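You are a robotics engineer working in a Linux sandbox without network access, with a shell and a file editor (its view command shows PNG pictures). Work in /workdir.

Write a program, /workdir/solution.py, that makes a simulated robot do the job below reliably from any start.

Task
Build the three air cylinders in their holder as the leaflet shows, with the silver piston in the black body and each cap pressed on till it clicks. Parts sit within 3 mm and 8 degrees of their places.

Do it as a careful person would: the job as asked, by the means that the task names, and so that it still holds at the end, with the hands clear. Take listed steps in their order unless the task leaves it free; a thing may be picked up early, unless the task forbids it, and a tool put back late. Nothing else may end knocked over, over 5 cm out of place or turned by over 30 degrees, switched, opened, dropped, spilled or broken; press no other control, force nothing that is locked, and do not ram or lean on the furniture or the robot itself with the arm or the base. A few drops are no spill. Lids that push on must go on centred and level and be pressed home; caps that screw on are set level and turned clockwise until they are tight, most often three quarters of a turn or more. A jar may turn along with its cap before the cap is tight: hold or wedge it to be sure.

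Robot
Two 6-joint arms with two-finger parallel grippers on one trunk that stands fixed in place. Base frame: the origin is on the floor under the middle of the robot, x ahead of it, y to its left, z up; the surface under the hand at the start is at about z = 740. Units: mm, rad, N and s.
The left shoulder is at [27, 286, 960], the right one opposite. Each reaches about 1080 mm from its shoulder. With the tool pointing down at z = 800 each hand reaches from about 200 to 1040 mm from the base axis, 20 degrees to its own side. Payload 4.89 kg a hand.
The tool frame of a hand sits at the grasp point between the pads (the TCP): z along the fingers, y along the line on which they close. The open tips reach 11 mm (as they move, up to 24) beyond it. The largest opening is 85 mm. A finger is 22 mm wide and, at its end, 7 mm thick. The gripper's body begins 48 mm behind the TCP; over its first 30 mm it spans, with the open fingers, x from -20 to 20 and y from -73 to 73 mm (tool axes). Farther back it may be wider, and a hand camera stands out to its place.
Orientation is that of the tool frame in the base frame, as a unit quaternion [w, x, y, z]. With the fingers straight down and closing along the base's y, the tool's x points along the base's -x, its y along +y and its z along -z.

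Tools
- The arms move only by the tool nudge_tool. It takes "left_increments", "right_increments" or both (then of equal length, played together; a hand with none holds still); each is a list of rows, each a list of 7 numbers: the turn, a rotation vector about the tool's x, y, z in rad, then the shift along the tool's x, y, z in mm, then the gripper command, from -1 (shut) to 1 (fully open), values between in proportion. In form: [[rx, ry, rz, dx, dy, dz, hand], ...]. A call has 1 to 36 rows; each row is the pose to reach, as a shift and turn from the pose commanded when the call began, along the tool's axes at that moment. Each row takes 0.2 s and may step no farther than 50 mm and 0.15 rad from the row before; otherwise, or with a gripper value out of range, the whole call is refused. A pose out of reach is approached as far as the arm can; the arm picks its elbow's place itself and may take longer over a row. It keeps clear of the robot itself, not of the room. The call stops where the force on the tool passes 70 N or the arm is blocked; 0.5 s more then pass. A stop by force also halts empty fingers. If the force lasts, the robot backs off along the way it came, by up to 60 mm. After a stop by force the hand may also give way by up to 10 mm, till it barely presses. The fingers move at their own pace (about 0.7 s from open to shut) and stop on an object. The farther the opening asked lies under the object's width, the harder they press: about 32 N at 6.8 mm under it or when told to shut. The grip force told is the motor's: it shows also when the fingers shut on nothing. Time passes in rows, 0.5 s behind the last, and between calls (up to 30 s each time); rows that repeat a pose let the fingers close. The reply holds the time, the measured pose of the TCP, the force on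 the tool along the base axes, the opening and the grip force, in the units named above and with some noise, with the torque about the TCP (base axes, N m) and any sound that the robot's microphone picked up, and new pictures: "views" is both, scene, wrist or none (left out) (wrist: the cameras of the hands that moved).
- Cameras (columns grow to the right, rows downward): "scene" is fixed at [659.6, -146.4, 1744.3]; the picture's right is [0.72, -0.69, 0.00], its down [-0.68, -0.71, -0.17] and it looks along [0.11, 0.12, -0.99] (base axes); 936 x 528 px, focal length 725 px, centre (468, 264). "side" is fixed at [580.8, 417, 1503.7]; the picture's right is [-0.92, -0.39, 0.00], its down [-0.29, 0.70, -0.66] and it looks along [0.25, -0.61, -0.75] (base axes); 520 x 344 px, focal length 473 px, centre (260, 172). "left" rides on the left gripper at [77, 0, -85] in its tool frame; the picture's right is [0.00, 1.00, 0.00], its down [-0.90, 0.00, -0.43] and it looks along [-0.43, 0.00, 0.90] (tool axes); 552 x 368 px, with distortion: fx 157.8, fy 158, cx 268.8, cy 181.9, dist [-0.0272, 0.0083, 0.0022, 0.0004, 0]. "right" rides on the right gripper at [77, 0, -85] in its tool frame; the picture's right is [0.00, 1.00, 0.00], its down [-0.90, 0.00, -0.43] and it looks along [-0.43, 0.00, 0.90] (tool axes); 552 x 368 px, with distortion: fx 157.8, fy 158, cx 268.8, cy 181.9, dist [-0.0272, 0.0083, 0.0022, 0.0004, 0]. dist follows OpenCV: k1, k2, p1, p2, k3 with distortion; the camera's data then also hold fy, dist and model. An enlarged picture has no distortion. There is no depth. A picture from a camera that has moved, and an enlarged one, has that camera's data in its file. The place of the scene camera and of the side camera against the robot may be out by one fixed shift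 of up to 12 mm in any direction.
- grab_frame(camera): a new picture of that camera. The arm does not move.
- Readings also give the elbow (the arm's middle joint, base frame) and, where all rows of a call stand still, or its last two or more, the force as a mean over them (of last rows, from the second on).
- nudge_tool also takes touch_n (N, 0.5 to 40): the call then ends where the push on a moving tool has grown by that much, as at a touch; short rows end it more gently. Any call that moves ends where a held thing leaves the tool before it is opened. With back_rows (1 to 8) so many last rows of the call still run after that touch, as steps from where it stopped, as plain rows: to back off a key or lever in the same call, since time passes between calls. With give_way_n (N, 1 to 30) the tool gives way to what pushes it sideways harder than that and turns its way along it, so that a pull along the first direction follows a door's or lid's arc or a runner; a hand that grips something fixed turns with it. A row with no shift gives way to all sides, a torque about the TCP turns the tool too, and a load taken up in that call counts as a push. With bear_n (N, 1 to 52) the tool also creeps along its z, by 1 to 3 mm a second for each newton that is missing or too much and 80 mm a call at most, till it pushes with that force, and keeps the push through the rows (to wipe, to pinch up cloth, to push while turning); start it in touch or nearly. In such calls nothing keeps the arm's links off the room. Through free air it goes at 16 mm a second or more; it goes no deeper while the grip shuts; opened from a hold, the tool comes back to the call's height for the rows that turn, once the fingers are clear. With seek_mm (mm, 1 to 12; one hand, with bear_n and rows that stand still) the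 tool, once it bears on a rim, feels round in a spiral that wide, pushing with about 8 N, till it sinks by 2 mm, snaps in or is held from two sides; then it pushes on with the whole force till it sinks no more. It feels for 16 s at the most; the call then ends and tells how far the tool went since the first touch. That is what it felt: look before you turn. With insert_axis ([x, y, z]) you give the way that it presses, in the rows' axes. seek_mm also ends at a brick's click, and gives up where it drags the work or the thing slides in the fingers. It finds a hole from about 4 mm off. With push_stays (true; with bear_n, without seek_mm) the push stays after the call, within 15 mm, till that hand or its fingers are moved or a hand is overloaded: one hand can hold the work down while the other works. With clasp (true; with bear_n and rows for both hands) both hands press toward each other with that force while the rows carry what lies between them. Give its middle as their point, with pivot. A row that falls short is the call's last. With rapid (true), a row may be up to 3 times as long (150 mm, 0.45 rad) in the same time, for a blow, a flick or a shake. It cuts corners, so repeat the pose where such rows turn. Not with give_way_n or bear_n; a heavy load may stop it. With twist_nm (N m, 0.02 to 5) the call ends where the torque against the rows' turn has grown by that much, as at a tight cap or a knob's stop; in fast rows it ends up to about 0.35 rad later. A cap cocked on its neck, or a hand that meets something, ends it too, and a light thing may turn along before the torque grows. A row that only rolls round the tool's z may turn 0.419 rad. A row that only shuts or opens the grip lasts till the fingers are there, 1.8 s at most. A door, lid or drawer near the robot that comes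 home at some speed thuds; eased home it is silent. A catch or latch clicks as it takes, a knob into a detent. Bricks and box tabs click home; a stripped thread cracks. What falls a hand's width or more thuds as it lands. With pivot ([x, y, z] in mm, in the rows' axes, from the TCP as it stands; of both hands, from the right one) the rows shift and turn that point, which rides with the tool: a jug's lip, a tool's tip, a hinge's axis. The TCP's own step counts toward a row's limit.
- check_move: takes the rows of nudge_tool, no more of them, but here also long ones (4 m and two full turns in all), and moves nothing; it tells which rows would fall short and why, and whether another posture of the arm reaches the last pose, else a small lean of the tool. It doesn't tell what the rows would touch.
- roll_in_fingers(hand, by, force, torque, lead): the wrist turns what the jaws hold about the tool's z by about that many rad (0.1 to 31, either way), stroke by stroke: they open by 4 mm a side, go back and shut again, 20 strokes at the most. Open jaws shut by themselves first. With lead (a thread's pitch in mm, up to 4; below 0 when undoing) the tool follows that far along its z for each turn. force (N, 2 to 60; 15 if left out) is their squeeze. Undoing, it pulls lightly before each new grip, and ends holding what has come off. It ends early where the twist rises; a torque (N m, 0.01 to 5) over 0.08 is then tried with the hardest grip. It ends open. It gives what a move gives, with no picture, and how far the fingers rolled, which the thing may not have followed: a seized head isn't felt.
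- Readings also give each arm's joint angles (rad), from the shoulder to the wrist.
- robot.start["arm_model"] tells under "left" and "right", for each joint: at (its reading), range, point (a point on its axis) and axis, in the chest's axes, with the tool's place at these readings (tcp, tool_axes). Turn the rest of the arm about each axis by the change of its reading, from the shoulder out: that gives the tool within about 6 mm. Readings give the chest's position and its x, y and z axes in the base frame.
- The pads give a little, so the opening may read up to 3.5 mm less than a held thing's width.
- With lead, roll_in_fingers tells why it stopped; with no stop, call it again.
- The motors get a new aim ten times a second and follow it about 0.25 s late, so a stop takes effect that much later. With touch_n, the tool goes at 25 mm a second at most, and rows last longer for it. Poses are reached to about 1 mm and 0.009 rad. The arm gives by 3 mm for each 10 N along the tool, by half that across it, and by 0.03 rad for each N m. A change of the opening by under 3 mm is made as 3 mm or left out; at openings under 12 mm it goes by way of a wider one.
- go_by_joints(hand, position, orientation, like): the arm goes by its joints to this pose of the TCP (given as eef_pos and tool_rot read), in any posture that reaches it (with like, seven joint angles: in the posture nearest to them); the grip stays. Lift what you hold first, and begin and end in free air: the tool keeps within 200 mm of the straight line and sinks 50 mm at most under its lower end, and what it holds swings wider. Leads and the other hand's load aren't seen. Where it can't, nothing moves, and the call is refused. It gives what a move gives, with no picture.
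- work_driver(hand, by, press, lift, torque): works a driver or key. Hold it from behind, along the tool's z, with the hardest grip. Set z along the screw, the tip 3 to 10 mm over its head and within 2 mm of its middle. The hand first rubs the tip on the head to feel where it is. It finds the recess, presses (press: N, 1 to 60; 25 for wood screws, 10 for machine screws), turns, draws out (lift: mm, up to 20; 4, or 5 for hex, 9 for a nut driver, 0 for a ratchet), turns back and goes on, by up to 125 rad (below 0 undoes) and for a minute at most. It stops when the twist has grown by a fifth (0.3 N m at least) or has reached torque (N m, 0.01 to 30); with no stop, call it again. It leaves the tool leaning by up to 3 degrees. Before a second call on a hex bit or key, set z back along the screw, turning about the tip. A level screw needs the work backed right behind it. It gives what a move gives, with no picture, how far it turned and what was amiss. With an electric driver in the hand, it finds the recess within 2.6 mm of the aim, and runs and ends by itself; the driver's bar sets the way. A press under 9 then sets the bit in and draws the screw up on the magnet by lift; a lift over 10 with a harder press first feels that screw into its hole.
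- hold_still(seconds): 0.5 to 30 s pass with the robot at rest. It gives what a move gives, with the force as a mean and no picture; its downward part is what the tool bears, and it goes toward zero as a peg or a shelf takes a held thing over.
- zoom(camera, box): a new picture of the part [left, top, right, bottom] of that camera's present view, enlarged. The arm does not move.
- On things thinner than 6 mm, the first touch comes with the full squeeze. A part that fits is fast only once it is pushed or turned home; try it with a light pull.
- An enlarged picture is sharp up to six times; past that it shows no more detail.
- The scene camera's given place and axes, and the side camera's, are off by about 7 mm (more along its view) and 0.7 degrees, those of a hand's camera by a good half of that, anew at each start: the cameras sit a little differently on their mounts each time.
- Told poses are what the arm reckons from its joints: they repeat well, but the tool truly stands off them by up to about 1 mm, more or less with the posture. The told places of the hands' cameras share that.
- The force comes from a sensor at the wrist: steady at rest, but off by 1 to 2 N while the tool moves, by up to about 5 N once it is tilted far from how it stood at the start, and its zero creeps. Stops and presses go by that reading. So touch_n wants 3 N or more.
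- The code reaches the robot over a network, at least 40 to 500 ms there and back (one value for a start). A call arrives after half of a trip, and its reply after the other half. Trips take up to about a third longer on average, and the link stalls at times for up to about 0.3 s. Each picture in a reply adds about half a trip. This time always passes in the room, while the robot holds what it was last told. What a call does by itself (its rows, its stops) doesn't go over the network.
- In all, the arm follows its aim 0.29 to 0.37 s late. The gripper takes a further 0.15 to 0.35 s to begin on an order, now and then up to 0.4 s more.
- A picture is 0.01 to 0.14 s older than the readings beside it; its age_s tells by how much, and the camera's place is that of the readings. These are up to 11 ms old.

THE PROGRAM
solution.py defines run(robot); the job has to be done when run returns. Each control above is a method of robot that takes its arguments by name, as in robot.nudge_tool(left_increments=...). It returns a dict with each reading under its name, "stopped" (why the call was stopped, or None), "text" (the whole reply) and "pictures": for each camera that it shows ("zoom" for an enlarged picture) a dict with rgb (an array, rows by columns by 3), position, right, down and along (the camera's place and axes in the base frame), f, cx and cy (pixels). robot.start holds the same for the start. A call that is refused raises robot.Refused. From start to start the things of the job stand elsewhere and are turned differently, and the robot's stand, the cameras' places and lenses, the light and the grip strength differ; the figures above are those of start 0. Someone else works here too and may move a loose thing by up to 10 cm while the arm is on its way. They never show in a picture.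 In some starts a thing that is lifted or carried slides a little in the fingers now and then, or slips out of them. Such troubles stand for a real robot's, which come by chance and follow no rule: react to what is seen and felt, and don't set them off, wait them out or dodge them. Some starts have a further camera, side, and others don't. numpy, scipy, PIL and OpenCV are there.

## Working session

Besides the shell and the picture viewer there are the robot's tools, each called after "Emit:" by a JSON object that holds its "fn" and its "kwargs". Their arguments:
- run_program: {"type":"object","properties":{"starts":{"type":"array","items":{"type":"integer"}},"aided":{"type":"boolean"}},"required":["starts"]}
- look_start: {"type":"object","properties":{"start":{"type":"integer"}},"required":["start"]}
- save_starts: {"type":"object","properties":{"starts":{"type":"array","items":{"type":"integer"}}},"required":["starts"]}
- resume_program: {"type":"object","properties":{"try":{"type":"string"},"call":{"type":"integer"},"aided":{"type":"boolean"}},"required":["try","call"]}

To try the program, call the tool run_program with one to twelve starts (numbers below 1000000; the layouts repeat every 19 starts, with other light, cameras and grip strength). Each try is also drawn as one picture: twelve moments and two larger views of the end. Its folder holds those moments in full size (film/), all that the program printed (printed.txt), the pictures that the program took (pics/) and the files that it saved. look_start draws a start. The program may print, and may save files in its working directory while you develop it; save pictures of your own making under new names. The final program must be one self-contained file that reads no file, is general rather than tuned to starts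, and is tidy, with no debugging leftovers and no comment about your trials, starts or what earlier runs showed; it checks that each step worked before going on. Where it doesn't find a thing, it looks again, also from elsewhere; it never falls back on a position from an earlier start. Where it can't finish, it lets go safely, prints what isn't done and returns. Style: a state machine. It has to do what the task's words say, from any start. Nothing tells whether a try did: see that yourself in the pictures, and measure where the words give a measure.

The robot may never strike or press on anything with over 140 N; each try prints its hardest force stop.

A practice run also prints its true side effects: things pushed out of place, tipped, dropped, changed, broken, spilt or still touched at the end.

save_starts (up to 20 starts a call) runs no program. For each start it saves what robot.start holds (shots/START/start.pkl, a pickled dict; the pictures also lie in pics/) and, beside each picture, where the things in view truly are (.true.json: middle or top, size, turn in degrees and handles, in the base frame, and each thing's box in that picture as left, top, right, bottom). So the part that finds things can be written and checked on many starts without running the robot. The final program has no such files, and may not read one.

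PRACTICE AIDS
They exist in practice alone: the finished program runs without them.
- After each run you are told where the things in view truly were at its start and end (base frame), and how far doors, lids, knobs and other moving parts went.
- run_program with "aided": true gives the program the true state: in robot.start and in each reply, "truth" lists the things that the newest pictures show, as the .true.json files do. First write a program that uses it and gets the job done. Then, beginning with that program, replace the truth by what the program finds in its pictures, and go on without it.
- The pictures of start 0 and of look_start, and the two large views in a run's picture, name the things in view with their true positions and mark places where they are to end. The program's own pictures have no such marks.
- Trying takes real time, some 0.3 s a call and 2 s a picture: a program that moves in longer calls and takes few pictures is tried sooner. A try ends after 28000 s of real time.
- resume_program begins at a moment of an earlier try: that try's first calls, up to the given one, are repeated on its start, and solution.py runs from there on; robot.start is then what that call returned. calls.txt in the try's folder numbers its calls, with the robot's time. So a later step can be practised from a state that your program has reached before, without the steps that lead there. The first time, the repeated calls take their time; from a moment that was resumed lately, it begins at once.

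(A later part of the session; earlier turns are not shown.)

```bash
cd /workdir; sed -n 362,422p src/a_vision.py; cat src/b_arm.py
```

```text
        local = (points - self.position) @ self.axes
        return local[..., :2] / np.maximum(local[..., 2:], 1e-3) * self.focal + self.middle

    def pixels_per_mm(self, point):
        return self.focal / ((point - self.position) @ self.axes[:, 2])

    def colours(self, points):
        return sample(self.rgb, self.project(points)).astype(np.float32)

    def tensor(self, sigma):
        sigma = max(1.0, round(sigma * 2) / 2)
        if sigma not in self.tensors:
            self.tensors[sigma] = edge_tensor(opponent(self.rgb), sigma)
        return self.tensors[sigma]

    def shows(self, points, blockers=()):
        pixels = self.project(points)
        seen = ((pixels > 2) & (pixels < np.array(self.rgb.shape[1::-1]) - 3)).all(-1)
        for blocker in blockers:
            seen &= ~blocker.hides(points, self.position)
        if self.hand is not None:
            position, axes, gap = self.hand
            eye, rays = (self.position - position) @ axes, (points - self.position) @ axes + 1e-9
            for corners in finger_boxes(gap):
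                a, b = (corners[0] - eye) / rays, (corners[1] - eye) / rays
                enter, leave = np.minimum(a, b).max(-1), np.maximum(a, b).min(-1)
                seen &= ~((enter < leave) & (enter < 1) & (leave > 0))
        return seen


def search(part, views, shifts, blur, others=(), handicap=0.0):
    """The copy of the part, among those shifted so, whose outline lies best on edges; scored -1 to 1."""
    scores = np.zeros(len(shifts)) - handicap
    for view in views:
        points, normals = part.outline(view, 1.5, others)
        if len(points) >= 12:
            tensor = view.tensor(blur * view.pixels_per_mm(part.centre))
            tensor = sample(tensor, view.project(points + shifts[:, None]))
            scores += (aligned(tensor, normals) / (tensor[..., 0] + FAINT_EDGE ** 2)).mean(1) / len(views)
    return replace(part.moved(shifts[scores.argmax()]), score=float(scores.max()))


def search_level(part, views, radius, step, others=()):
    shifts = grid(spread(radius, step), spread(radius, step), [0]).reshape(-1, 3)
    blur = 0.3 if part.kind is COILS else step / 2
    return search(part, views, shifts, blur, others, handicap=0.04 * np.linalg.norm(shifts, axis=1) / radius)


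def nearest_edges(view, points, normals, span):
    """For each outline point the edge pixel across it, within about span mm, and the edge's strength."""
    scale = view.pixels_per_mm(points.mean(0))
    steps, pixels = spread(span * scale + 1, 0.5), view.project(points)
    tensor = sample(view.tensor(1), pixels + steps[:, None, None] * normals)
    energy = np.maximum(tensor[..., 0] + aligned(tensor, normals), 0) / 2
    strength = np.sqrt(energy)
    before, here, after = strength[:-2], strength[1:-1], strength[2:]
    peaks = (here >= before) & (here > after) & (energy > 0.72 * tensor[..., 0])[1:-1]
    merit = peaks * np.sqrt(here) * np.exp(-(steps[1:-1, None] / (span * scale)) ** 2)
    best = merit.argmax(0), np.arange(len(points))
    curvature = np.minimum(before - 2 * here + after, -1e-9)[best]
    offset = steps[1:-1][best[0]] + 0.25 * np.clip((before - after)[best] / curvature, -1, 1)


def refine_camera(views, holder):
    """One correction for all these hand views of the rings, and the holder as that hand sees it."""
    def ring_feet(values):
        return np.array([ring.foot for ring in Holder(*values[6:]).rings()])

    def solve(values, matches, tolerance):
        def misfit(values):
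            feet, errors = ring_feet(values), [values[:3] / 40, values[3:6] / 0.08]
            for view in views:
                view.correct(values[:6])
            for view, seat, points, normals, pixels, weights in matches:
                errors.append(((view.project(feet[seat] + points) - pixels) * normals).sum(1) * weights)
            return np.concatenate(errors)

        values = least_squares(misfit, values, loss="soft_l1", f_scale=tolerance, x_scale="jac").x
        misfit(values)
        return values

    matches, middles = [], np.tile(UP * (Holder.RIM_Z - Holder.FLOOR_Z), (2, 1))
    for view in views:
        rough, _ = find_holder(view, holder.centre[:2], (30, 30), 1, holder.yaw + spread(0.04, 0.02))
        for seat, ring in enumerate(rough.rings()):
            ring = search_level(ring, [view], 6, 1)
            if ring.score > 0.25:
                matches.append((view, seat, middles, np.eye(2), view.project(ring.foot + middles), 1.0))
    values = solve(np.r_[np.zeros(6), holder.x, holder.y, holder.yaw], matches, 1.0)
    for span in (1.5, 0.9, 0.6, 0.5):
        matches = []
        for view, (seat, ring) in itertools.product(views, enumerate(Holder(*values[6:]).rings())):
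            points, normals = ring.outline(view, 1.5)
            if len(points) >= 12:
                edges, strength = nearest_edges(view, points, normals, span)
                matches.append((view, seat, points - ring.foot, normals, edges, strength / (strength + 0.2)))
        values = solve(values, matches, span / 2)
    return values[:6], Holder(*values[6:])


def fit_held(expected, view, side, others=()):
    """The part in the fingers, which may have slid along the pads or turned about the line between them."""
    forward = np.cross(side, UP)

    def fitted(part, level, upward, tilt):
        freedoms = [[*forward * level, 0, 0, 0], [*UP * upward, 0, 0, 0], [*side * 0.3, 0, 0, 0],
                    [0, 0, 0, *side * tilt]]
        return refine(part, [view], np.array(freedoms), others)

    steps = grid(spread(6, 1), spread(12, 1)).reshape(-1, 2)
    guesses = [search(expected.moved(0, turn(side * tilt)), [view], steps @ [forward, UP], 0.5, others,
                      handicap=0.2 * abs(tilt) + abs(steps) @ [0.025, 0.008]) for tilt in spread(0.56, 0.07)]
    steady = fitted(expected, 0.3, 0.4, 0.003)
    slid = fitted(max(guesses, key=lambda guess: guess.score), 1.0, 2.0, 0.06)
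    return slid if slid.score > steady.score + 0.1 else steady


# ---------------------------------------------------------------------------------------- arms

LEAN_RANGE = (-1.15, 0.9)


class Setback(Exception):
    """Something did not go as planned; the job has to take stock again."""


@dataclass(frozen=True, eq=False)
class Pose:
    position: np.ndarray
    yaw: float = 0.0
    lean: float = 0.0

    @property
    def axes(self):
        return tool_axes(self.yaw, self.lean)

    def shifted(self, shift):
        return replace(self, position=self.position + shift)

    def raised_to(self, z):
        return self.shifted(UP * max(0.0, z - self.position[2]))

    def resembles(self, other):
        return np.linalg.norm(self.position - other.position) + 50 * np.linalg.norm(self.axes - other.axes) < 20

    def steps_to(self, other, step):
        """Poses on the way to the other one, each within one row of the last."""
        count = max(1, math.ceil(np.linalg.norm(other.position - self.position) / step),
                    math.ceil(math.hypot(other.yaw - self.yaw, other.lean - self.lean) / 0.135))
        return [Pose(self.position + share * (other.position - self.position),
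                     self.yaw + share * (other.yaw - self.yaw), self.lean + share * (other.lean - self.lean))
                for share in np.arange(1, count + 1) / count]


def in_tool_frame(part, hand):
    return replace(part, foot=(part.foot - hand.position) @ hand.axes, axis=part.axis @ hand.axes)


def in_base_frame(part, hand):
    return replace(part, foot=hand.axes @ part.foot + hand.position, axis=hand.axes @ part.axis)


def righting_lean(held, tilt=0.0):
    """The lean of the hand at which the held part tips forward by tilt."""
    return wrapped(math.atan2(-held.axis[0], -held.axis[2]) - tilt)


def resting_leans(held):
    """The leans at which the held part can be put down, each with a cost: upright, lying, or just as it is."""
    if held.width_along(LEFT) != held.kind.grip_width:
        return [(45.0, 0.0)]
    options = [(40.0 * abs(way), righting_lean(held, way * held.kind.lying_tilt)) for way in (0, 1, -1)]
    return [(cost, lean) for cost, lean in options if LEAN_RANGE[0] < lean < LEAN_RANGE[1]] + [(200.0, 0.0)]


def setting_pose(held, point, yaw, lean=None):
    """The pose that rests the held part on the point; upright unless a lean is given."""
    pose = Pose(np.zeros(3), yaw, righting_lean(held) if lean is None else lean)
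    part = in_base_frame(held, pose)
    return pose.shifted(point - (part.foot if lean is None else at_height(part.centre, part.lowest)))


@functools.cache
def hand_shape(gap):
    camera, wrist = [(55, -25, -125), (102, 25, -75)], [(-42, -42, -290), (42, 42, -100)]
    return np.vstack([grid(*(np.linspace(low, high, math.ceil(abs(high - low) / 12) + 1)
                             for low, high in box.T)).reshape(-1, 3)
                      for box in np.concatenate([finger_boxes(gap), [camera, wrist]])])


def hand_points(pose, gap):
    """Points in the fingers, the housing, the camera and the wrist."""
    return hand_shape(gap) @ pose.axes.T + pose.position


class Arm:
    FULL_STRETCH = 806.0
    HAND_LENGTH, WRIST_LENGTH, SIDE_STEP = 242.0, 100.0, 134.0
    FULL_GAP = 85.0
    MAX_TWIST = 2.5
    ROWS_PER_CALL = 21

    def __init__(self, robot, side):
        self.robot, self.side, self.sign = robot, side, 1 if side == "left" else -1
        start = robot.start
        self.shoulder = np.add(start["chest position"], start["arm_model"][side]["point"][0])
        self.home = Pose(self.shoulder + [340, -90 * self.sign, 20])
        self.read(start)
        self.aim, self.aim_axes = Pose(self.position), self.axes
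        self.opening, self.heard_click = self.FULL_GAP, False
        self.lens = start["pictures"][side]
        mounted = View(self.lens)
        self.camera_offset = (mounted.position - self.position) @ self.axes
        self.camera_axes = self.axes.T @ mounted.axes
        self.correction, self.table = np.zeros(6), None

    def read(self, reply):
        w, *xyz = reply[f"{self.side}_tool_rot"]
        self.position = np.array(reply[f"{self.side}_eef_pos"], float)
        self.axes = Rotation.from_quat([*xyz, w]).as_matrix()
        self.gap = reply[f"{self.side}_finger_gap"]

    def listen(self, reply):
        heard = " ".join(line for line in reply["text"].splitlines() if line.startswith("heard"))
        self.heard_click |= "snap" in heard or "click" in heard

    def bearing(self, point):
        return math.atan2(point[1] - self.shoulder[1], point[0] - self.shoulder[0])

    def reaches(self, pose):
        fingers = pose.axes[:, 2]
        wrist = pose.position - self.HAND_LENGTH * fingers - self.shoulder
        offset = -self.SIDE_STEP * self.sign
        heading = math.atan2(wrist[1], wrist[0]) - math.asin(offset / math.hypot(*wrist[:2]))
        normal = np.array([-math.sin(heading), math.cos(heading), 0])
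        stretch = wrist - offset * normal - self.WRIST_LENGTH * unit(np.cross(fingers, normal))
        return np.linalg.norm(stretch) <= self.FULL_STRETCH

    def play(self, poses, **options):
        """Runs the poses as rows. True if a touch, where one was asked for, ended them."""
        for first in range(0, len(poses), self.ROWS_PER_CALL):
            chunk = poses[first:first + self.ROWS_PER_CALL]
            rows = [[*Rotation.from_matrix(self.aim_axes.T @ pose.axes).as_rotvec().tolist(),
                     *((pose.position - self.aim.position) @ self.aim_axes).tolist(),
                     2 * self.opening / self.FULL_GAP - 1] for pose in chunk]
            reply = self.robot.nudge_tool(**{f"{self.side}_increments": rows}, **options)
            self.read(reply)
            self.follow_aim(chunk, bool(reply["stopped"]))
            self.listen(reply)
            if reply["stopped"]:
                if not options:
                    raise Setback(reply["stopped"])
                return True
        return False

    def follow_aim(self, poses, stopped):
        """Rows count from the commanded pose, which is not told but lies close to the measured one."""
        aim = poses[-1]
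        if stopped:
            aim = min([self.aim, *poses], key=lambda pose: np.linalg.norm(pose.position - self.position)
                      + 100 * np.linalg.norm(pose.axes - self.axes))
        self.aim = replace(aim, position=self.position + np.clip(aim.position - self.position, -0.6, 0.6))
        twist = Rotation.from_matrix(self.axes.T @ aim.axes).as_rotvec()
        self.aim_axes = self.axes @ turn(np.clip(twist, -0.007, 0.007))

    def move(self, *goals, step=45, **options):
        """Goes through the goals and comes to rest."""
        poses = [pose for last, goal in zip((self.aim, *goals), goals) for pose in last.steps_to(goal, step)]
        return self.play(poses + [goals[-1]], **options)

    def set_fingers(self, opening):
        self.opening = opening
        self.play([self.aim])

    def press_down(self, force, **options):
        self.play([self.aim] * 8, bear_n=force, insert_axis=(-UP @ self.aim_axes).tolist(), **options)

    def look(self, point, half_height):
        """An enlarged picture of what lies within half_height mm of the point."""
        local = ((point - self.position) @ self.axes - self.camera_offset) @ self.camera_axes
        middle = local[:2] / local[2] * self.lens["f"] + [self.lens["cx"], self.lens["cy"]]
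        size = np.array(self.lens["rgb"].shape[1::-1])
        half = size / 2 * np.clip(self.lens["f"] * half_height / local[2] / (size[1] / 2), 1 / 6, 0.8)
        middle = np.clip(middle, half, size - half)
        reply = self.robot.zoom(camera=self.side, box=[int(v) for v in (*(middle - half), *(middle + half))])
        self.listen(reply)
        return View(reply["pictures"]["zoom"], self.correction, (self.position, self.axes, self.gap))
```

```bash
cd /workdir; sed -n 1,360p src/c_job.py
```

```text
# ------------------------------------------------------------------------------------- the job

STEPS = [(seat, kind) for layer in (BODIES, (BLACK_PISTON, SILVER_PISTON, BLACK_PISTON), [SPRING] * 3, [CAP] * 3)
         for seat, kind in enumerate(layer)]
SEAT_NAMES = ("left", "middle", "right")
LOOKOUTS = [np.array([x, y, TABLE_Z]) for x in (670, 790, 910, 1030) for y in range(300, -620, -220)]
TRAVEL_Z = 808.0        # for the hand and what it carries; the rods end at 794
FINGER_PLAY = 12.0
SQUEEZE = 8.0
SURE = 0.65             # the score of a reading that is seldom wrong
WRIST_RANGE = 390.0     # to either side of the holder; farther out the forearm may meet a wall
MAX_RUN_IN = 30.0
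MAX_SETBACKS = 12


class State(Enum):
    FIND_HOLDER = auto()
    CALIBRATE = auto()
    SURVEY = auto()
    SEARCH = auto()
    CHOOSE = auto()
    LOCATE = auto()
    PICK = auto()
    SET_DOWN = auto()
    ALIGN = auto()
    INSERT = auto()
    PRESS = auto()
    VERIFY = auto()
    RECOVER = auto()
    SKIP = auto()
    FINISH = auto()
    DONE = auto()


@dataclass(eq=False)
class Grasp:
    arm: Arm
    part: Part
    yaw: float
    lean: float
    cost: float = 0.0
    depth: float = None     # set for a fallen part: how far the fingers reach below its axis
    offset: float = 0.0     # and how far they stand ahead of their usual place on it

    @property
    def width(self):
        return self.part.width_along(tool_axes(self.yaw)[:, 1])

    @property
    def is_lengthwise(self):
        return self.width != self.part.kind.grip_width

    @property
    def hold(self):
        part = self.part
        return part.centre if self.is_lengthwise else part.foot + part.axis * part.kind.turning_grip

    @property
    def pose(self):
        part, axes, tip = self.part, tool_axes(self.yaw, self.lean), tip_reach(self.width)
        if self.depth is None:
            height = part.kind.grip_height + 6 * math.cos(self.lean) + 11 * math.sin(self.lean)
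            return Pose(part.foot + UP * height - axes[:, 2] * (tip - 6), self.yaw, self.lean)
        corner = at_height(self.hold + np.cross(axes[:, 1], UP) * self.offset,
                           max(self.hold[2] - self.depth, part.lowest + 1.5, TABLE_Z + 1.5))
        return Pose(corner - axes @ [11 * np.clip(self.lean / 0.3, -1, 1), 0, tip], self.yaw, self.lean)

    def held(self, hand):
        """The part in the tool frame, once the fingers have centred and squared it."""
        part = in_tool_frame(self.part, hand)
        axis = unit(part.axis * ([0, 1, 0] if self.is_lengthwise else [1, 0, 1]))
        return Part(part.kind, part.centre * [1, 0, 1] - axis * part.kind.height / 2, axis)


def cheapest(options, extra_cost):
    """The option whose cost is least once the extra cost, which is slow to work out, is added."""
    best, least = None, math.inf
    for cost, option in sorted(options, key=lambda pair: pair[0]):
        if cost >= least:
            break
        cost += extra_cost(option)
        if cost < least:
            best, least = option, cost
    return best, least


class Job:
    def __init__(self, robot):
        self.robot = robot
        self.arms = [Arm(robot, "left"), Arm(robot, "right")]
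        self.steps, self.undone = list(STEPS), []
        self.stacks = [[], [], []]      # the kinds of part that are home in each seat
        self.loose, self.strays, self.bare_spots = [], [], np.zeros((0, 3))
        self.holder = self.leaflet = self.scene_holder = self.scene_shift = self.first_overview = None
        self.grasp = self.views = self.held = self.goal = None
        self.tried_poses = []
        self.setbacks = self.misses = 0
        self.doubt_map()

    def run(self):
        state = State.FIND_HOLDER
        while state is not State.DONE:
            try:
                state = getattr(self, state.name.lower())()
            except (Setback, self.robot.Refused) as setback:
                print(f"Setback in {state.name.lower()}: {setback}")
                self.setbacks += 1
                if state is State.FINISH:
                    state = State.DONE
                elif self.setbacks > MAX_SETBACKS + 3:
                    state = State.FINISH
                else:
                    state = State.RECOVER
        for seat, kind in self.undone + self.steps:
            print(f"Not done: {kind.name} of the {SEAT_NAMES[seat]} cylinder.")
        if not self.undone + self.steps:
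            print("All three cylinders are built, and each cap clicked.")

    @property
    def seat(self):
        return self.steps[0][0]

    @property
    def kind(self):
        return self.steps[0][1]

    @property
    def loose_kinds(self):
        return list(dict.fromkeys(kind for _, kind in self.steps + self.undone))

    def next_step(self):
        self.steps.pop(0)
        self.setbacks, self.goal, self.tried_poses = 0, None, []
        self.doubt_map()
        return State.CHOOSE

    # Getting about

    def stack(self, seat, floor):
        return [Part(kind, floor + UP * (kind.home_z - Holder.FLOOR_Z)) for kind in self.stacks[seat]]

    def seated(self):
        return [part for seat, ring in enumerate(self.holder.rings()) for part in self.stack(seat, ring.foot)]

    def fixtures(self):
        return [*self.holder.rings(), *self.seated()]

    def overhang(self, pose):
        """How far the wrist stands to the left of its range; below zero, to the right."""
        aside = (pose.position - Arm.HAND_LENGTH * pose.axes[:, 2])[1] - self.holder.y
        return aside - np.clip(aside, -WRIST_RANGE, WRIST_RANGE)

    def run_in(self, pose, points):
        """The level last stretch to the pose. Near the leaflet the fingers slide in, which may ease it back."""
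        forward = np.cross(pose.axes[:, 1], UP)
        slope = forward @ self.leaflet.axes[:, 0]
        lack = 9 - self.leaflet.distance(points[points[:, 2] < points[:, 2].min() + 25]).min()
        return forward * np.clip(lack / slope, 0, MAX_RUN_IN) if slope > 0.6 else np.zeros(3)

    def crowding(self, arm, pose, gap, part):
        """What it costs to have the hand there, working on this part; infinite where it cannot be."""
        if not (arm.reaches(pose) and arm.reaches(pose.shifted(UP * (TRAVEL_Z - TABLE_Z)))):
            return math.inf
        points = hand_points(pose, gap)
        if abs(points[:, 1] - self.holder.y).max() > max(400, abs(pose.position[1] - self.holder.y) + 130):
            return math.inf
        run_in = self.run_in(pose, points)
        low = points[points[:, 2] < max(TRAVEL_Z, points[:, 2].min() + 10)]
        low = np.vstack([low, low - run_in])
        things = [self.holder, *self.seated(), *(thing for thing in self.loose + self.strays if thing is not part)]
        room = min(self.leaflet.distance(points - run_in).min() - 4, low[:, 2].min() - TABLE_Z + 4,
                   *(thing.distance(low).min() for thing in things))
        return (1.5 * max(0.0, 5 - room) + 10 * max(0.0, 1 - room) + np.linalg.norm(run_in)
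                + 2 * abs(self.overhang(pose)))

    def lifted(self, pose):
        """The pose, raised till the hand and its load pass over everything on the table."""
        lowest = hand_points(pose, self.arm.opening)[:, 2].min()
        if self.held is not None:
            lowest = min(lowest, in_base_frame(self.held, pose).lowest)
        return pose.shifted(UP * max(0.0, TRAVEL_Z - lowest))

    def drawn_back(self, pose):
        """The pose, drawn in till it is within range and reach and clear of the leaflet."""
        if self.holder is None:
            return pose
        pose = pose.shifted(-LEFT * self.overhang(pose))
        points = hand_points(pose, self.arm.opening)
        for shift in np.arange(0, -400, -4)[:, None] * unit((pose.position - self.arm.shoulder) * [1, 1, 0]):
            if self.arm.reaches(pose.shifted(shift)) and self.leaflet.distance(points + shift).min() > 12:
                return pose.shifted(shift)
        raise Setback("there is no free way for the hand")

    def travel(self, goal):
        """Up, across in front of the leaflet, and down to the goal."""
        step = 45 if self.held is None else 30
        start, end = self.lifted(self.arm.aim), self.lifted(goal)
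        crossing = [self.drawn_back(self.lifted(pose)) for pose in start.steps_to(end, 0.9 * step)[:-1]]
        self.arm.move(start, *crossing, end, goal, step=step)

    def park(self):
        if np.linalg.norm(self.arm.position - self.arm.home.position) > 5:
            self.travel(self.arm.home)

    def use(self, arm):
        if arm is not self.arm:
            self.park()
            self.arm = arm

    def look_from(self, pose, point, half_height):
        self.travel(self.drawn_back(self.lifted(pose)))
        return self.arm.look(point, half_height)

    def view_from_above(self, point, half_height):
        """Aims the nearer hand's camera at a place on the table from high up."""
        self.use(min(self.arms, key=lambda arm: abs(arm.shoulder[1] - point[1])))
        position = np.array([min(point[0] + 30, 900), point[1], TABLE_Z + 180])
        self.arm.opening = Arm.FULL_GAP
        return self.look_from(Pose(position, 0.0, np.interp(point[0], [800, 1050], [0, 0.5])), point, half_height)

    # Taking stock

    def overviews(self):
        yield View(self.robot.grab_frame(camera="scene")["pictures"]["scene"])
        for y in (-120, 120):
            self.use(self.arms[y < 0])
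            yield self.look_from(Pose(np.array([700, y, TABLE_Z + 240]), 0.0, 0.3), np.array([850, y, TABLE_Z]), 300)

    def find_holder(self):
        for arm in self.arms:
            self.use(arm)
            self.park()
        for view in self.overviews():
            holder, contrast = find_holder(view, WORK_AREA.mean(0), np.ptp(WORK_AREA, axis=0) / 2 - 70, 2,
                                           spread(0.5, 0.035))
            if contrast > 0.5:
                self.holder = self.scene_holder = holder
                self.leaflet = find_leaflet(view, holder)
                return State.CALIBRATE
        print("The holder was not found.")
        return State.FINISH

    def move_holder(self, holder):
        """Takes a better reading of the holder; the leaflet, first seen with it, moves along."""
        self.leaflet = replace(self.leaflet, x=self.leaflet.x + holder.x - self.holder.x,
                               y=self.leaflet.y + holder.y - self.holder.y)
        self.holder = holder

    def calibrate(self):
        def look(twist, height, aside, half_height):
            centre = at_height(self.holder.centre, Holder.RIM_Z)
            yaw = arm.bearing(centre) + twist
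            return self.look_from(Pose(centre + turn(UP * yaw) @ [45, aside, height], yaw), centre, half_height)

        for arm in self.arms:
            self.use(arm)
            arm.opening = Arm.FULL_GAP
            views = [look(-0.1, 150, 0, 105)]
            yaws = self.holder.yaw + spread(0.06, 0.02)
            self.move_holder(find_holder(views[0], self.holder.centre[:2], (45, 45), 1, yaws)[0])
            views += [look(twist, 78, aside, 85) for twist, aside in ((-1.1, 0), (-0.3, 55), (0.2, -55), (1.1, 0))]
            arm.correction, holder = refine_camera(views, self.holder)
            if np.median([scored(ring, [view]).score for ring in holder.rings() for view in views]) < 0.5:
                raise Setback("the hand camera's pictures of the rings do not agree")
            self.move_holder(holder)
            arm.table = Table(np.median([table_hue(view, holder) for view in views], 0), holder, self.leaflet)
        self.scene_shift = self.holder.centre - self.scene_holder.centre
        return State.SURVEY

    def scene_view(self, picture):
        view = View(picture)
        view.correct(np.r_[self.scene_shift @ view.told_axes, 0, 0, 0])
        return view

    def doubt_map(self, lost_at=None):
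        """Allows a new survey and a new search, which begins where a part was lost."""
        middle = at_height(WORK_AREA.mean(0) if lost_at is None else lost_at, TABLE_Z)
        self.lookouts = sorted([middle, *LOOKOUTS], key=lambda point: np.linalg.norm(point - middle))
        self.surveyed, self.refuted = False, []

    def explained(self):
        """What needs no closer look: the filled rings and the parts that have been seen well."""
        filled = [Part(STACK, ring.foot) for ring, stack in zip(self.holder.rings(), self.stacks) if stack]
        return filled + [part for part in self.loose if part.score > SURE]

    def survey(self):
        """Maps the upright parts from overlapping enlargements of the scene picture, and what else is new."""
        self.park()
        overview = self.scene_view(self.robot.grab_frame(camera="scene")["pictures"]["scene"])
        self.first_overview = self.first_overview or overview
        table = Table(table_hue(overview, self.holder), self.holder, self.leaflet)
        spots = grid(np.arange(*WORK_AREA[:, 0], 15), np.arange(*WORK_AREA[:, 1], 15), [TABLE_Z])[:, :, 0]
        bare = overview.shows(spots, [self.leaflet]) & has_hue(overview.colours(spots), table.hue)
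        self.bare_spots = spots[ndimage.binary_erosion(bare, np.ones((5, 5)))]
        pixels, size = overview.project(spots[bare]), np.array(overview.rgb.shape[1::-1])
        tile, overlap = size // 3, 55 * overview.pixels_per_mm(self.holder.centre)
        counts = np.ceil((size - overlap) / (tile - overlap)).astype(int)
        found = []
        for corner in grid(*(np.linspace(0, end, n) for end, n in zip(size - tile, counts))).reshape(-1, 2):
            inside = (pixels > corner + overlap / 2) & (pixels < corner + tile - overlap / 2)
            if inside.all(1).sum() >= 12:
                reply = self.robot.zoom(camera="scene", box=[int(v) for v in (*corner, *(corner + tile))])
                found += table.standing_parts(self.scene_view(reply["pictures"]["zoom"]), self.loose_kinds)
        fallen = [part for part in self.loose if not part.stands and part.score > SURE]
        self.loose, self.surveyed = best_readings(found + fallen), True
        self.strays = table.strays(overview, self.explained(), self.first_overview)
        return State.CHOOSE

    def update_map(self, views):
        """Replaces the upright parts in the middle of these hand views by what the views show."""
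        found = [part for view in views for part in self.arm.table.standing_parts(view, self.loose_kinds)]
        fallen = [part for part in self.loose if not part.stands]
        unseen = [part for part in self.loose if part.stands
                  and not any(view.shows(part.centre + circle(12) * 30).mean() > 0.8 for view in views)
                  and not any(new.overlaps(part) for new in found)]
        self.loose = best_readings(fallen + unseen + found)
        self.strays = [stray for stray in self.strays
                       if not any(new.score > 0.8 and new.distance(stray.centre) < 2 for new in found)]

    def forget(self, part):
        """Takes whatever was mapped in the part's place off the map."""
        self.loose = [other for other in self.loose if not other.overlaps(part)]
        self.strays = [stray for stray in self.strays if part.distance(stray.centre) > 10]

    def part_at(self, spot, views):
        """The best reading of a loose part of the needed kind near the spot."""
        beneath = [other for other in self.loose if other.kind is not self.kind and other.score > 0.45
                   and other.distance(at_height(spot, other.centre[2])) < 0]
        part = self.arm.table.part_at(self.kind, spot, views, self.fixtures(), beneath)
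        least = 0.52 if self.kind is SPRING and self.holder.outside(part.centre) > 0 else 0.6
        if part.score < least or any(part.overlaps(old) for old in self.seated()):
            part.score = 0.0
        return part

    def search(self):
        """Looks at the next patch of the table with a hand camera, also for parts that have fallen over."""
        view = self.view_from_above(self.lookouts.pop(0), 95)
        self.update_map([view])
        found = [self.part_at(stray.centre, [view]) for stray in self.arm.table.strays(view, self.explained())
                 if self.holder.outside(stray.foot) > 0]
        self.loose = best_readings(self.loose + [part for part in found if part.score])
        return State.CHOOSE

    # Picking

    def unrefuted(self, parts):
        return [part for part in parts if all(np.linalg.norm(part.centre - spot) > 10 for spot in self.refuted)]

    def candidates(self):
        return self.unrefuted(part for part in self.loose if part.kind is self.kind and part.score > 0.45)

    def upright_grasps(self, part):
        """Grasps with which the same arm can also bring the part over its seat."""
        over_seat = Part(part.kind, at_height(self.holder.ring(self.seat).foot, TRAVEL_Z))
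        for arm, lean in itertools.product(self.arms, np.arange(0, 0.62, 0.05)):
            if arm.reaches(Grasp(arm, over_seat, arm.bearing(over_seat.foot), lean).pose):
                for twist in spread(1.56, 0.13):
```

```bash
cd /workdir; sed -n 360,700p src/c_job.py
```

```text
                for twist in spread(1.56, 0.13):
                    yield Grasp(arm, part, arm.bearing(part.foot) + twist, lean, 60 * lean + 2 * abs(twist))

    def turning_grasps(self, part):
        """Grasps across or along a fallen part. Those from which it can be stood up at once come cheaper."""
        yaws = math.atan2(part.axis[1], part.axis[0]) + np.array([0, 1, 0.5, -0.5]) * math.pi
        if math.sin(part.tilt) < 0.12:
            yaws = spread(3, 0.3)
        ends = (part, part.flipped()) if part.kind is SPRING else (part,)
        for end, yaw, lean, depth, offset in itertools.product(ends, yaws, np.arange(-10, 7) / 10, (8, 5, 2),
                                                               (0, 8, -8)):
            grasp = Grasp(self.arm, end, yaw, lean, depth=depth, offset=offset)
            pose = grasp.pose
            across, _, along = (grasp.hold - pose.position) @ pose.axes
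            held, bite = grasp.held(pose), tip_reach(grasp.width) - along
            if abs(across) > 11 or bite < 1:
                continue
            costs = [cost + 8 * last_lean ** 2 for cost, last_lean in resting_leans(held)
                     if hand_points(setting_pose(held, np.zeros(3), 0.0, last_lean), grasp.width)[:, 2].min() > -0.5]
            for arm in self.arms:
                twist = wrapped(yaw - arm.bearing(part.foot))
                if costs and abs(twist) <= Arm.MAX_TWIST:
                    cost = min(costs) + 8 * lean ** 2 + 2 * abs(twist) + 30 / bite + 0.3 * abs(offset)
                    yield replace(grasp, arm=arm, yaw=arm.bearing(part.foot) + twist, cost=cost)

    def plan_grasp(self, part, cost_of_other_arm=2.0):
        """The arm, lean and turn that leave the most room for the fingers and have not been tried in vain."""
        def trouble(grasp):
            pose = grasp.pose
            return (self.crowding(grasp.arm, pose, grasp.width + FINGER_PLAY, part)
                    + 30 * sum(pose.resembles(tried) for tried in self.tried_poses))

        grasps = self.upright_grasps(part) if part.stands else self.turning_grasps(part)
        grasp, cost = cheapest([(grasp.cost + (0 if grasp.arm is self.arm else cost_of_other_arm), grasp)
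                                for grasp in grasps], trouble)
        return grasp and replace(grasp, cost=cost)

    def plan_clearing(self, part):
        """Grasps on the upright neighbours that may hem the part in."""
        neighbours = [other for other in self.loose if other is not part and other.stands and other.score > SURE
                      and other.distance(part.spine).min() < part.kind.grip_width / 2 + 18]
        grasps = filter(None, (self.plan_grasp(other, math.inf) for other in neighbours))
        return [replace(grasp, cost=grasp.cost + 50) for grasp in grasps]

    def choose(self):
        """Makes sure that all parts of the needed kind are accounted for, then takes the handiest."""
        if not self.steps:
            return State.FINISH
        grasps = list(filter(None, map(self.plan_grasp, self.candidates())))
        needed = sum(kind is self.kind for _, kind in self.steps)
        if len(grasps) < needed and not self.surveyed:
            return State.SURVEY
        if sum(grasp.part.score > SURE for grasp in grasps) < needed:
            strays = sorted(self.unrefuted(self.strays), key=lambda stray: -self.holder.outside(stray.foot))
            self.grasp = next(filter(None, map(self.plan_grasp, strays)), None)
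            if self.grasp is not None:
                return State.LOCATE
        if len(grasps) < needed and self.lookouts:
            return State.SEARCH
        if not grasps:
            self.setbacks += 4
            raise Setback(f"no {self.kind.name} is within sight and reach")
        self.grasp = min(grasps, key=lambda grasp: (grasp.part.stands,
                                                    grasp.cost + 60 * max(0.0, 0.7 - grasp.part.score)))
        return State.LOCATE

    def locate(self):
        """Looks at the chosen part and its neighbours from either side, and plans the grasp anew."""
        arm, expected = self.grasp.arm, self.grasp.part
        self.use(arm)
        arm.opening = self.kind.grip_width + FINGER_PLAY
        middle = expected.centre.copy()
        middle[1] = self.holder.y + np.clip(middle[1] - self.holder.y, 50 - WRIST_RANGE, WRIST_RANGE - 50)
        yaw, lean = arm.bearing(middle), np.interp(middle[0], [880, 1050], [0, 0.5])
        poses = [Pose(middle + turn(UP * yaw) @ [10, aside, 85], yaw, lean) for aside in (50, -50)]
        poses.sort(key=lambda pose: np.linalg.norm(pose.position - arm.position))
        self.views = [self.look_from(pose, expected.centre, 60) for pose in poses]
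        self.update_map(self.views)
        near = [part for part in self.candidates() if expected.distance(part.centre) < 15]
        if expected.kind is STRAY or not expected.stands:
            near = []
        part = self.part_at(max(near, key=lambda part: part.score, default=expected).centre, self.views)
        rivals = [other for other in self.loose if other.overlaps(part) and other.kind is not part.kind]
        self.loose = [other for other in self.loose if other is not expected]
        if part.score <= max([0.0] + [other.score - 0.1 for other in rivals]):
            self.refuted.append(expected.centre)
            return State.CHOOSE
        if expected.distance(part.centre) > 5:
            self.refuted.append(expected.centre)
        self.forget(part)
        self.loose.append(part)
        self.grasp = self.plan_grasp(part, 15)
        if self.grasp is None:
            raise Setback(f"the {self.kind.name} is out of reach")
        self.grasp = min([self.grasp, *self.plan_clearing(part)], key=lambda grasp: grasp.cost)
        return State.PICK if self.grasp.arm is arm else State.LOCATE

    def last_look(self, entry):
        """The part once more, from just above it."""
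        arm, planned, others = self.arm, self.grasp.part, self.fixtures()
        self.travel(entry.shifted(UP * (planned.highest + 10 - hand_points(entry, arm.opening)[:, 2].min())))
        view = arm.look(planned.centre, 30)
        part = refine(search_level(planned, [view], 2.5, 0.5, others), [view], shift_freedoms(1, 0.5), others)
        if part.score < 0.55 * planned.score:
            raise Setback(f"the {planned.kind.name} is no longer where it was")
        return refine(part, [*self.views, view], shift_freedoms(3, 0.5), others)

    def pick(self):
        """Lowers the open fingers gently round the part and closes them."""
        arm, planned = self.arm, self.grasp.part
        arm.opening = self.grasp.width + FINGER_PLAY
        run_in = self.run_in(self.grasp.pose, hand_points(self.grasp.pose, arm.opening))
        grasp = replace(self.grasp, part=self.last_look(self.grasp.pose.shifted(-run_in)))
        self.tried_poses.append(grasp.pose)
        entry = grasp.pose.shifted(-run_in)
        arm.move(entry.raised_to(arm.aim.position[2]), entry, step=5, touch_n=4)
        if arm.position[2] > entry.position[2] + 2:
            raise Setback(f"the fingers met something on their way to the {planned.kind.name}")
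        if run_in.any():
            arm.move(grasp.pose, step=2, touch_n=10)
        arm.set_fingers(grasp.width - SQUEEZE)
        self.held, self.misses, arm.heard_click = grasp.held(arm), 0, False
        self.forget(planned)
        self.check_grip()
        return State.ALIGN if planned.stands and planned.kind is self.kind else State.SET_DOWN

    def is_holding(self):
        return self.held is not None and -3.8 < self.arm.gap - self.held.width_along(LEFT) < 2.5

    def check_grip(self):
        if not self.is_holding():
            raise Setback(f"the {self.held.kind.name} is not in the fingers")

    def let_go(self):
        self.arm.set_fingers(self.held.width_along(LEFT) + FINGER_PLAY)
        self.held = None
        self.arm.move(self.lifted(self.arm.aim).shifted(UP * 12), step=15)

    # Standing a part on the table

    def free_spots(self):
        """Clear places on the table in front of the holder, each with a cost."""
        spots = self.holder.centre + grid(np.arange(-170, -70, 30), spread(270, 30), [0]).reshape(-1, 3)
        spots[:, 2] = TABLE_Z
        room = np.min([thing.distance(spots + 5 * UP) for thing in (self.holder, *self.loose, *self.strays)], 0)
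        bare = [np.any(np.linalg.norm(self.bare_spots - spot, axis=1) < 15) for spot in spots]
        costs = np.maximum(0, 70 - room) + 20 * np.logical_not(bare) + 0.01 * abs(spots[:, 1] - self.arm.position[1])
        return sorted(zip(costs, spots), key=lambda pair: pair[0])[:20]

    def plan_setting(self):
        """Where to stand the held part; failing that, where to lay it so that it can be stood up next."""
        arm, held = self.arm, self.held

        def crowding(pose):
            part = in_base_frame(held, pose)
            cost = self.crowding(arm, pose, held.width_along(LEFT) + FINGER_PLAY, None)
            if part.tilt > 0.1 and cost < math.inf:
                twist = wrapped(math.atan2(part.axis[1], part.axis[0]) - arm.bearing(part.foot))
                raising = Grasp(arm, part, arm.bearing(part.foot) + twist, -0.9, depth=8)
                cost += min(100, self.crowding(arm, raising.pose, raising.width + FINGER_PLAY, None))
                cost += 100 * (abs(twist) > 2)
            return cost

        options = [(cost + penalty + 2 * abs(twist), setting_pose(held, spot, arm.bearing(spot) + twist, lean))
                   for (penalty, lean), (cost, spot), twist
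                   in itertools.product(resting_leans(held), self.free_spots(), spread(2.4, 0.4))]
        return cheapest(options, crowding)[0]

    def put_down(self):
        pose = self.plan_setting()
        if pose is None:
            raise Setback(f"there is no way to put the {self.held.kind.name} down")
        self.travel(pose.shifted(UP * 12))
        self.arm.move(pose.shifted(UP * -6), step=1.5, touch_n=4)
        self.check_grip()
        self.loose.append(replace(in_base_frame(self.held, pose), score=0.7))
        self.let_go()

    def set_down(self):
        """Stands up or clears away a part. It counts as a setback, so that it cannot go on for ever."""
        self.put_down()
        self.setbacks += 1
        return State.SKIP if self.setbacks > MAX_SETBACKS else State.CHOOSE

    # Placing

    def measure_seat(self, view, others):
        """The ring and the parts in it. These go with the body, which stands anywhere within its play."""
        ring = self.arm.table.holder.ring(self.seat)
        blockers = [*others, *self.stack(self.seat, ring.foot)]
        ring = refine(search_level(ring, [view], 2, 0.5, blockers), [view], shift_freedoms(2, 0.5), blockers)
        parts = self.stack(self.seat, ring.foot)
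        if parts:
            body = self.measure_seated(parts[0], view, [*others, ring, *parts[1:]])
            if body.score > 0.6 and np.linalg.norm(body.foot - ring.foot) < 1.8:
                parts = self.stack(self.seat, at_height(body.foot, ring.foot[2]))
        return ring, parts

    @staticmethod
    def measure_seated(part, view, others):
        starts = part, search_level(part, [view], 2.5, 0.5, others)
        fits = [refine(start, [view], shift_freedoms(0.6, 0.1), others) for start in starts]
        return fits[fits[1].score > fits[0].score + 0.08]

    def align(self):
        """Carries the part over its seat and measures both in one picture."""
        arm, ring = self.arm, self.arm.table.holder.ring(self.seat)
        pose = setting_pose(self.held, at_height(ring.foot, TRAVEL_Z), arm.bearing(ring.foot))
        if not arm.reaches(pose):
            raise Setback(f"the {self.kind.name} has turned too far in the fingers")
        self.goal = at_height(ring.foot, 0.0)
        self.travel(pose)
        self.check_grip()
        view = arm.look(at_height(ring.foot, TRAVEL_Z - 12), 38)
        part = fit_held(in_base_frame(self.held, arm), view, arm.axes[:, 1])
        ring, parts = self.measure_seat(view, [part])
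        if min(part.score, ring.score) < 0.35:
            raise Setback(f"the {self.kind.name} or its seat cannot be made out")
        self.held = in_tool_frame(part, arm)
        self.goal = at_height([ring, *parts][-1].foot, ring.foot[2] - Holder.FLOOR_Z)
        return State.INSERT

    def is_in(self):
        self.check_grip()
        return in_base_frame(self.held, self.arm).foot[2] - self.goal[2] < self.kind.release_z + 3

    def insert(self):
        """Lowers the part till it bears. After a miss it is measured again, and then felt in."""
        arm, kind = self.arm, self.kind

        def pose_at(z):
            return setting_pose(self.held, self.goal + UP * z, arm.aim.yaw)

        for _ in range(3):
            arm.move(pose_at(kind.entry_z + 8), step=15, touch_n=5)
            if abs(in_base_frame(self.held, arm).foot - self.goal)[:2].max() < 0.6:
                break
        self.check_grip()
        if not arm.move(pose_at(kind.entry_z - 4), step=1.2, touch_n=6):
            arm.move(pose_at(kind.release_z - 2), step=2, touch_n=6)
        if not self.is_in() and self.misses:
            arm.press_down(8, seek_mm=3)
        if not self.is_in():
            self.misses += 1
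            if self.misses >= 3:
                raise Setback(f"the {kind.name} does not go in")
            return State.ALIGN
        if kind is CAP:
            return State.PRESS
        self.let_go()
        return State.VERIFY

    def press(self):
        """Presses the cap home in the grip, or else with the fingertips on either side of the rod."""
        arm = self.arm
        if self.held is not None:
            if not arm.heard_click:
                arm.press_down(28)
            self.let_go()
        for force in (35, 48):
            if not arm.heard_click:
                top = Pose(self.goal + UP * (CAP.home_z + CAP.height + tip_reach(16)), arm.bearing(self.goal))
                arm.opening = 16
                self.travel(top.shifted(UP * 12))
                arm.move(top.shifted(UP * -2), step=2, touch_n=5)
                arm.press_down(force)
                arm.opening = CAP.grip_width + FINGER_PLAY
                arm.move(self.lifted(arm.aim).shifted(UP * 12), step=15)
        return State.VERIFY

    def is_home(self):
        """Looks for the part in its seat, from where the hand is and then from either side."""
        arm, kind = self.arm, self.kind
        for twist in (None, 0.7, -0.7):
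            if twist is not None:
                self.travel(self.drawn_back(Pose(self.goal + UP * 842, arm.bearing(self.goal) + twist)))
            view = arm.look(self.goal + UP * 775, 35)
            ring, parts = self.measure_seat(view, [Part(kind, self.goal + UP * kind.home_z)])
            home = at_height([ring, *parts][-1].foot, ring.foot[2] + kind.home_z - Holder.FLOOR_Z)
            new = self.measure_seated(Part(kind, home), view, [ring, *parts])
            if new.score > (0.85 if kind is SPRING else 0.65) and np.linalg.norm(new.foot - home) < 3:
                return True
        return False

    def verify(self):
        if not self.is_home():
            self.goal = None
            raise Setback(f"the {self.kind.name} is not seen in its place")
        self.stacks[self.seat].append(self.kind)
        return State.SKIP if self.kind is CAP and not self.arm.heard_click else self.next_step()

    # When things go wrong

    def empty_hand(self):
        """Puts a held part on the table and draws the hand up."""
        if self.is_holding():
            self.put_down()
        elif self.held is not None:
            self.let_go()
        self.arm.move(self.lifted(self.arm.aim), step=20)

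    def recover(self):
        """Frees the hand, sees whether the part came to its seat after all, and has the table mapped anew."""
        lost_at = self.arm.position
        self.empty_hand()
        if self.scene_shift is None:
            return State.FIND_HOLDER
        if self.setbacks > MAX_SETBACKS:
            return State.SKIP
        self.doubt_map(lost_at)
        if self.goal is not None and np.linalg.norm((lost_at - self.goal)[:2]) < 30 and self.is_home():
            return State.PRESS if self.kind is CAP else State.VERIFY
        self.goal = None
        return State.SURVEY

    def skip(self):
        """Gives up the rest of this cylinder and goes on with the others."""
        abandoned = [step for step in self.steps if step[0] == self.seat]
        self.undone += abandoned
        self.steps = [step for step in self.steps if step not in abandoned[1:]]
        return self.next_step()

    def finish(self):
        self.empty_hand()
        self.park()
        return State.DONE


def run(robot):
    Job(robot).run()
```

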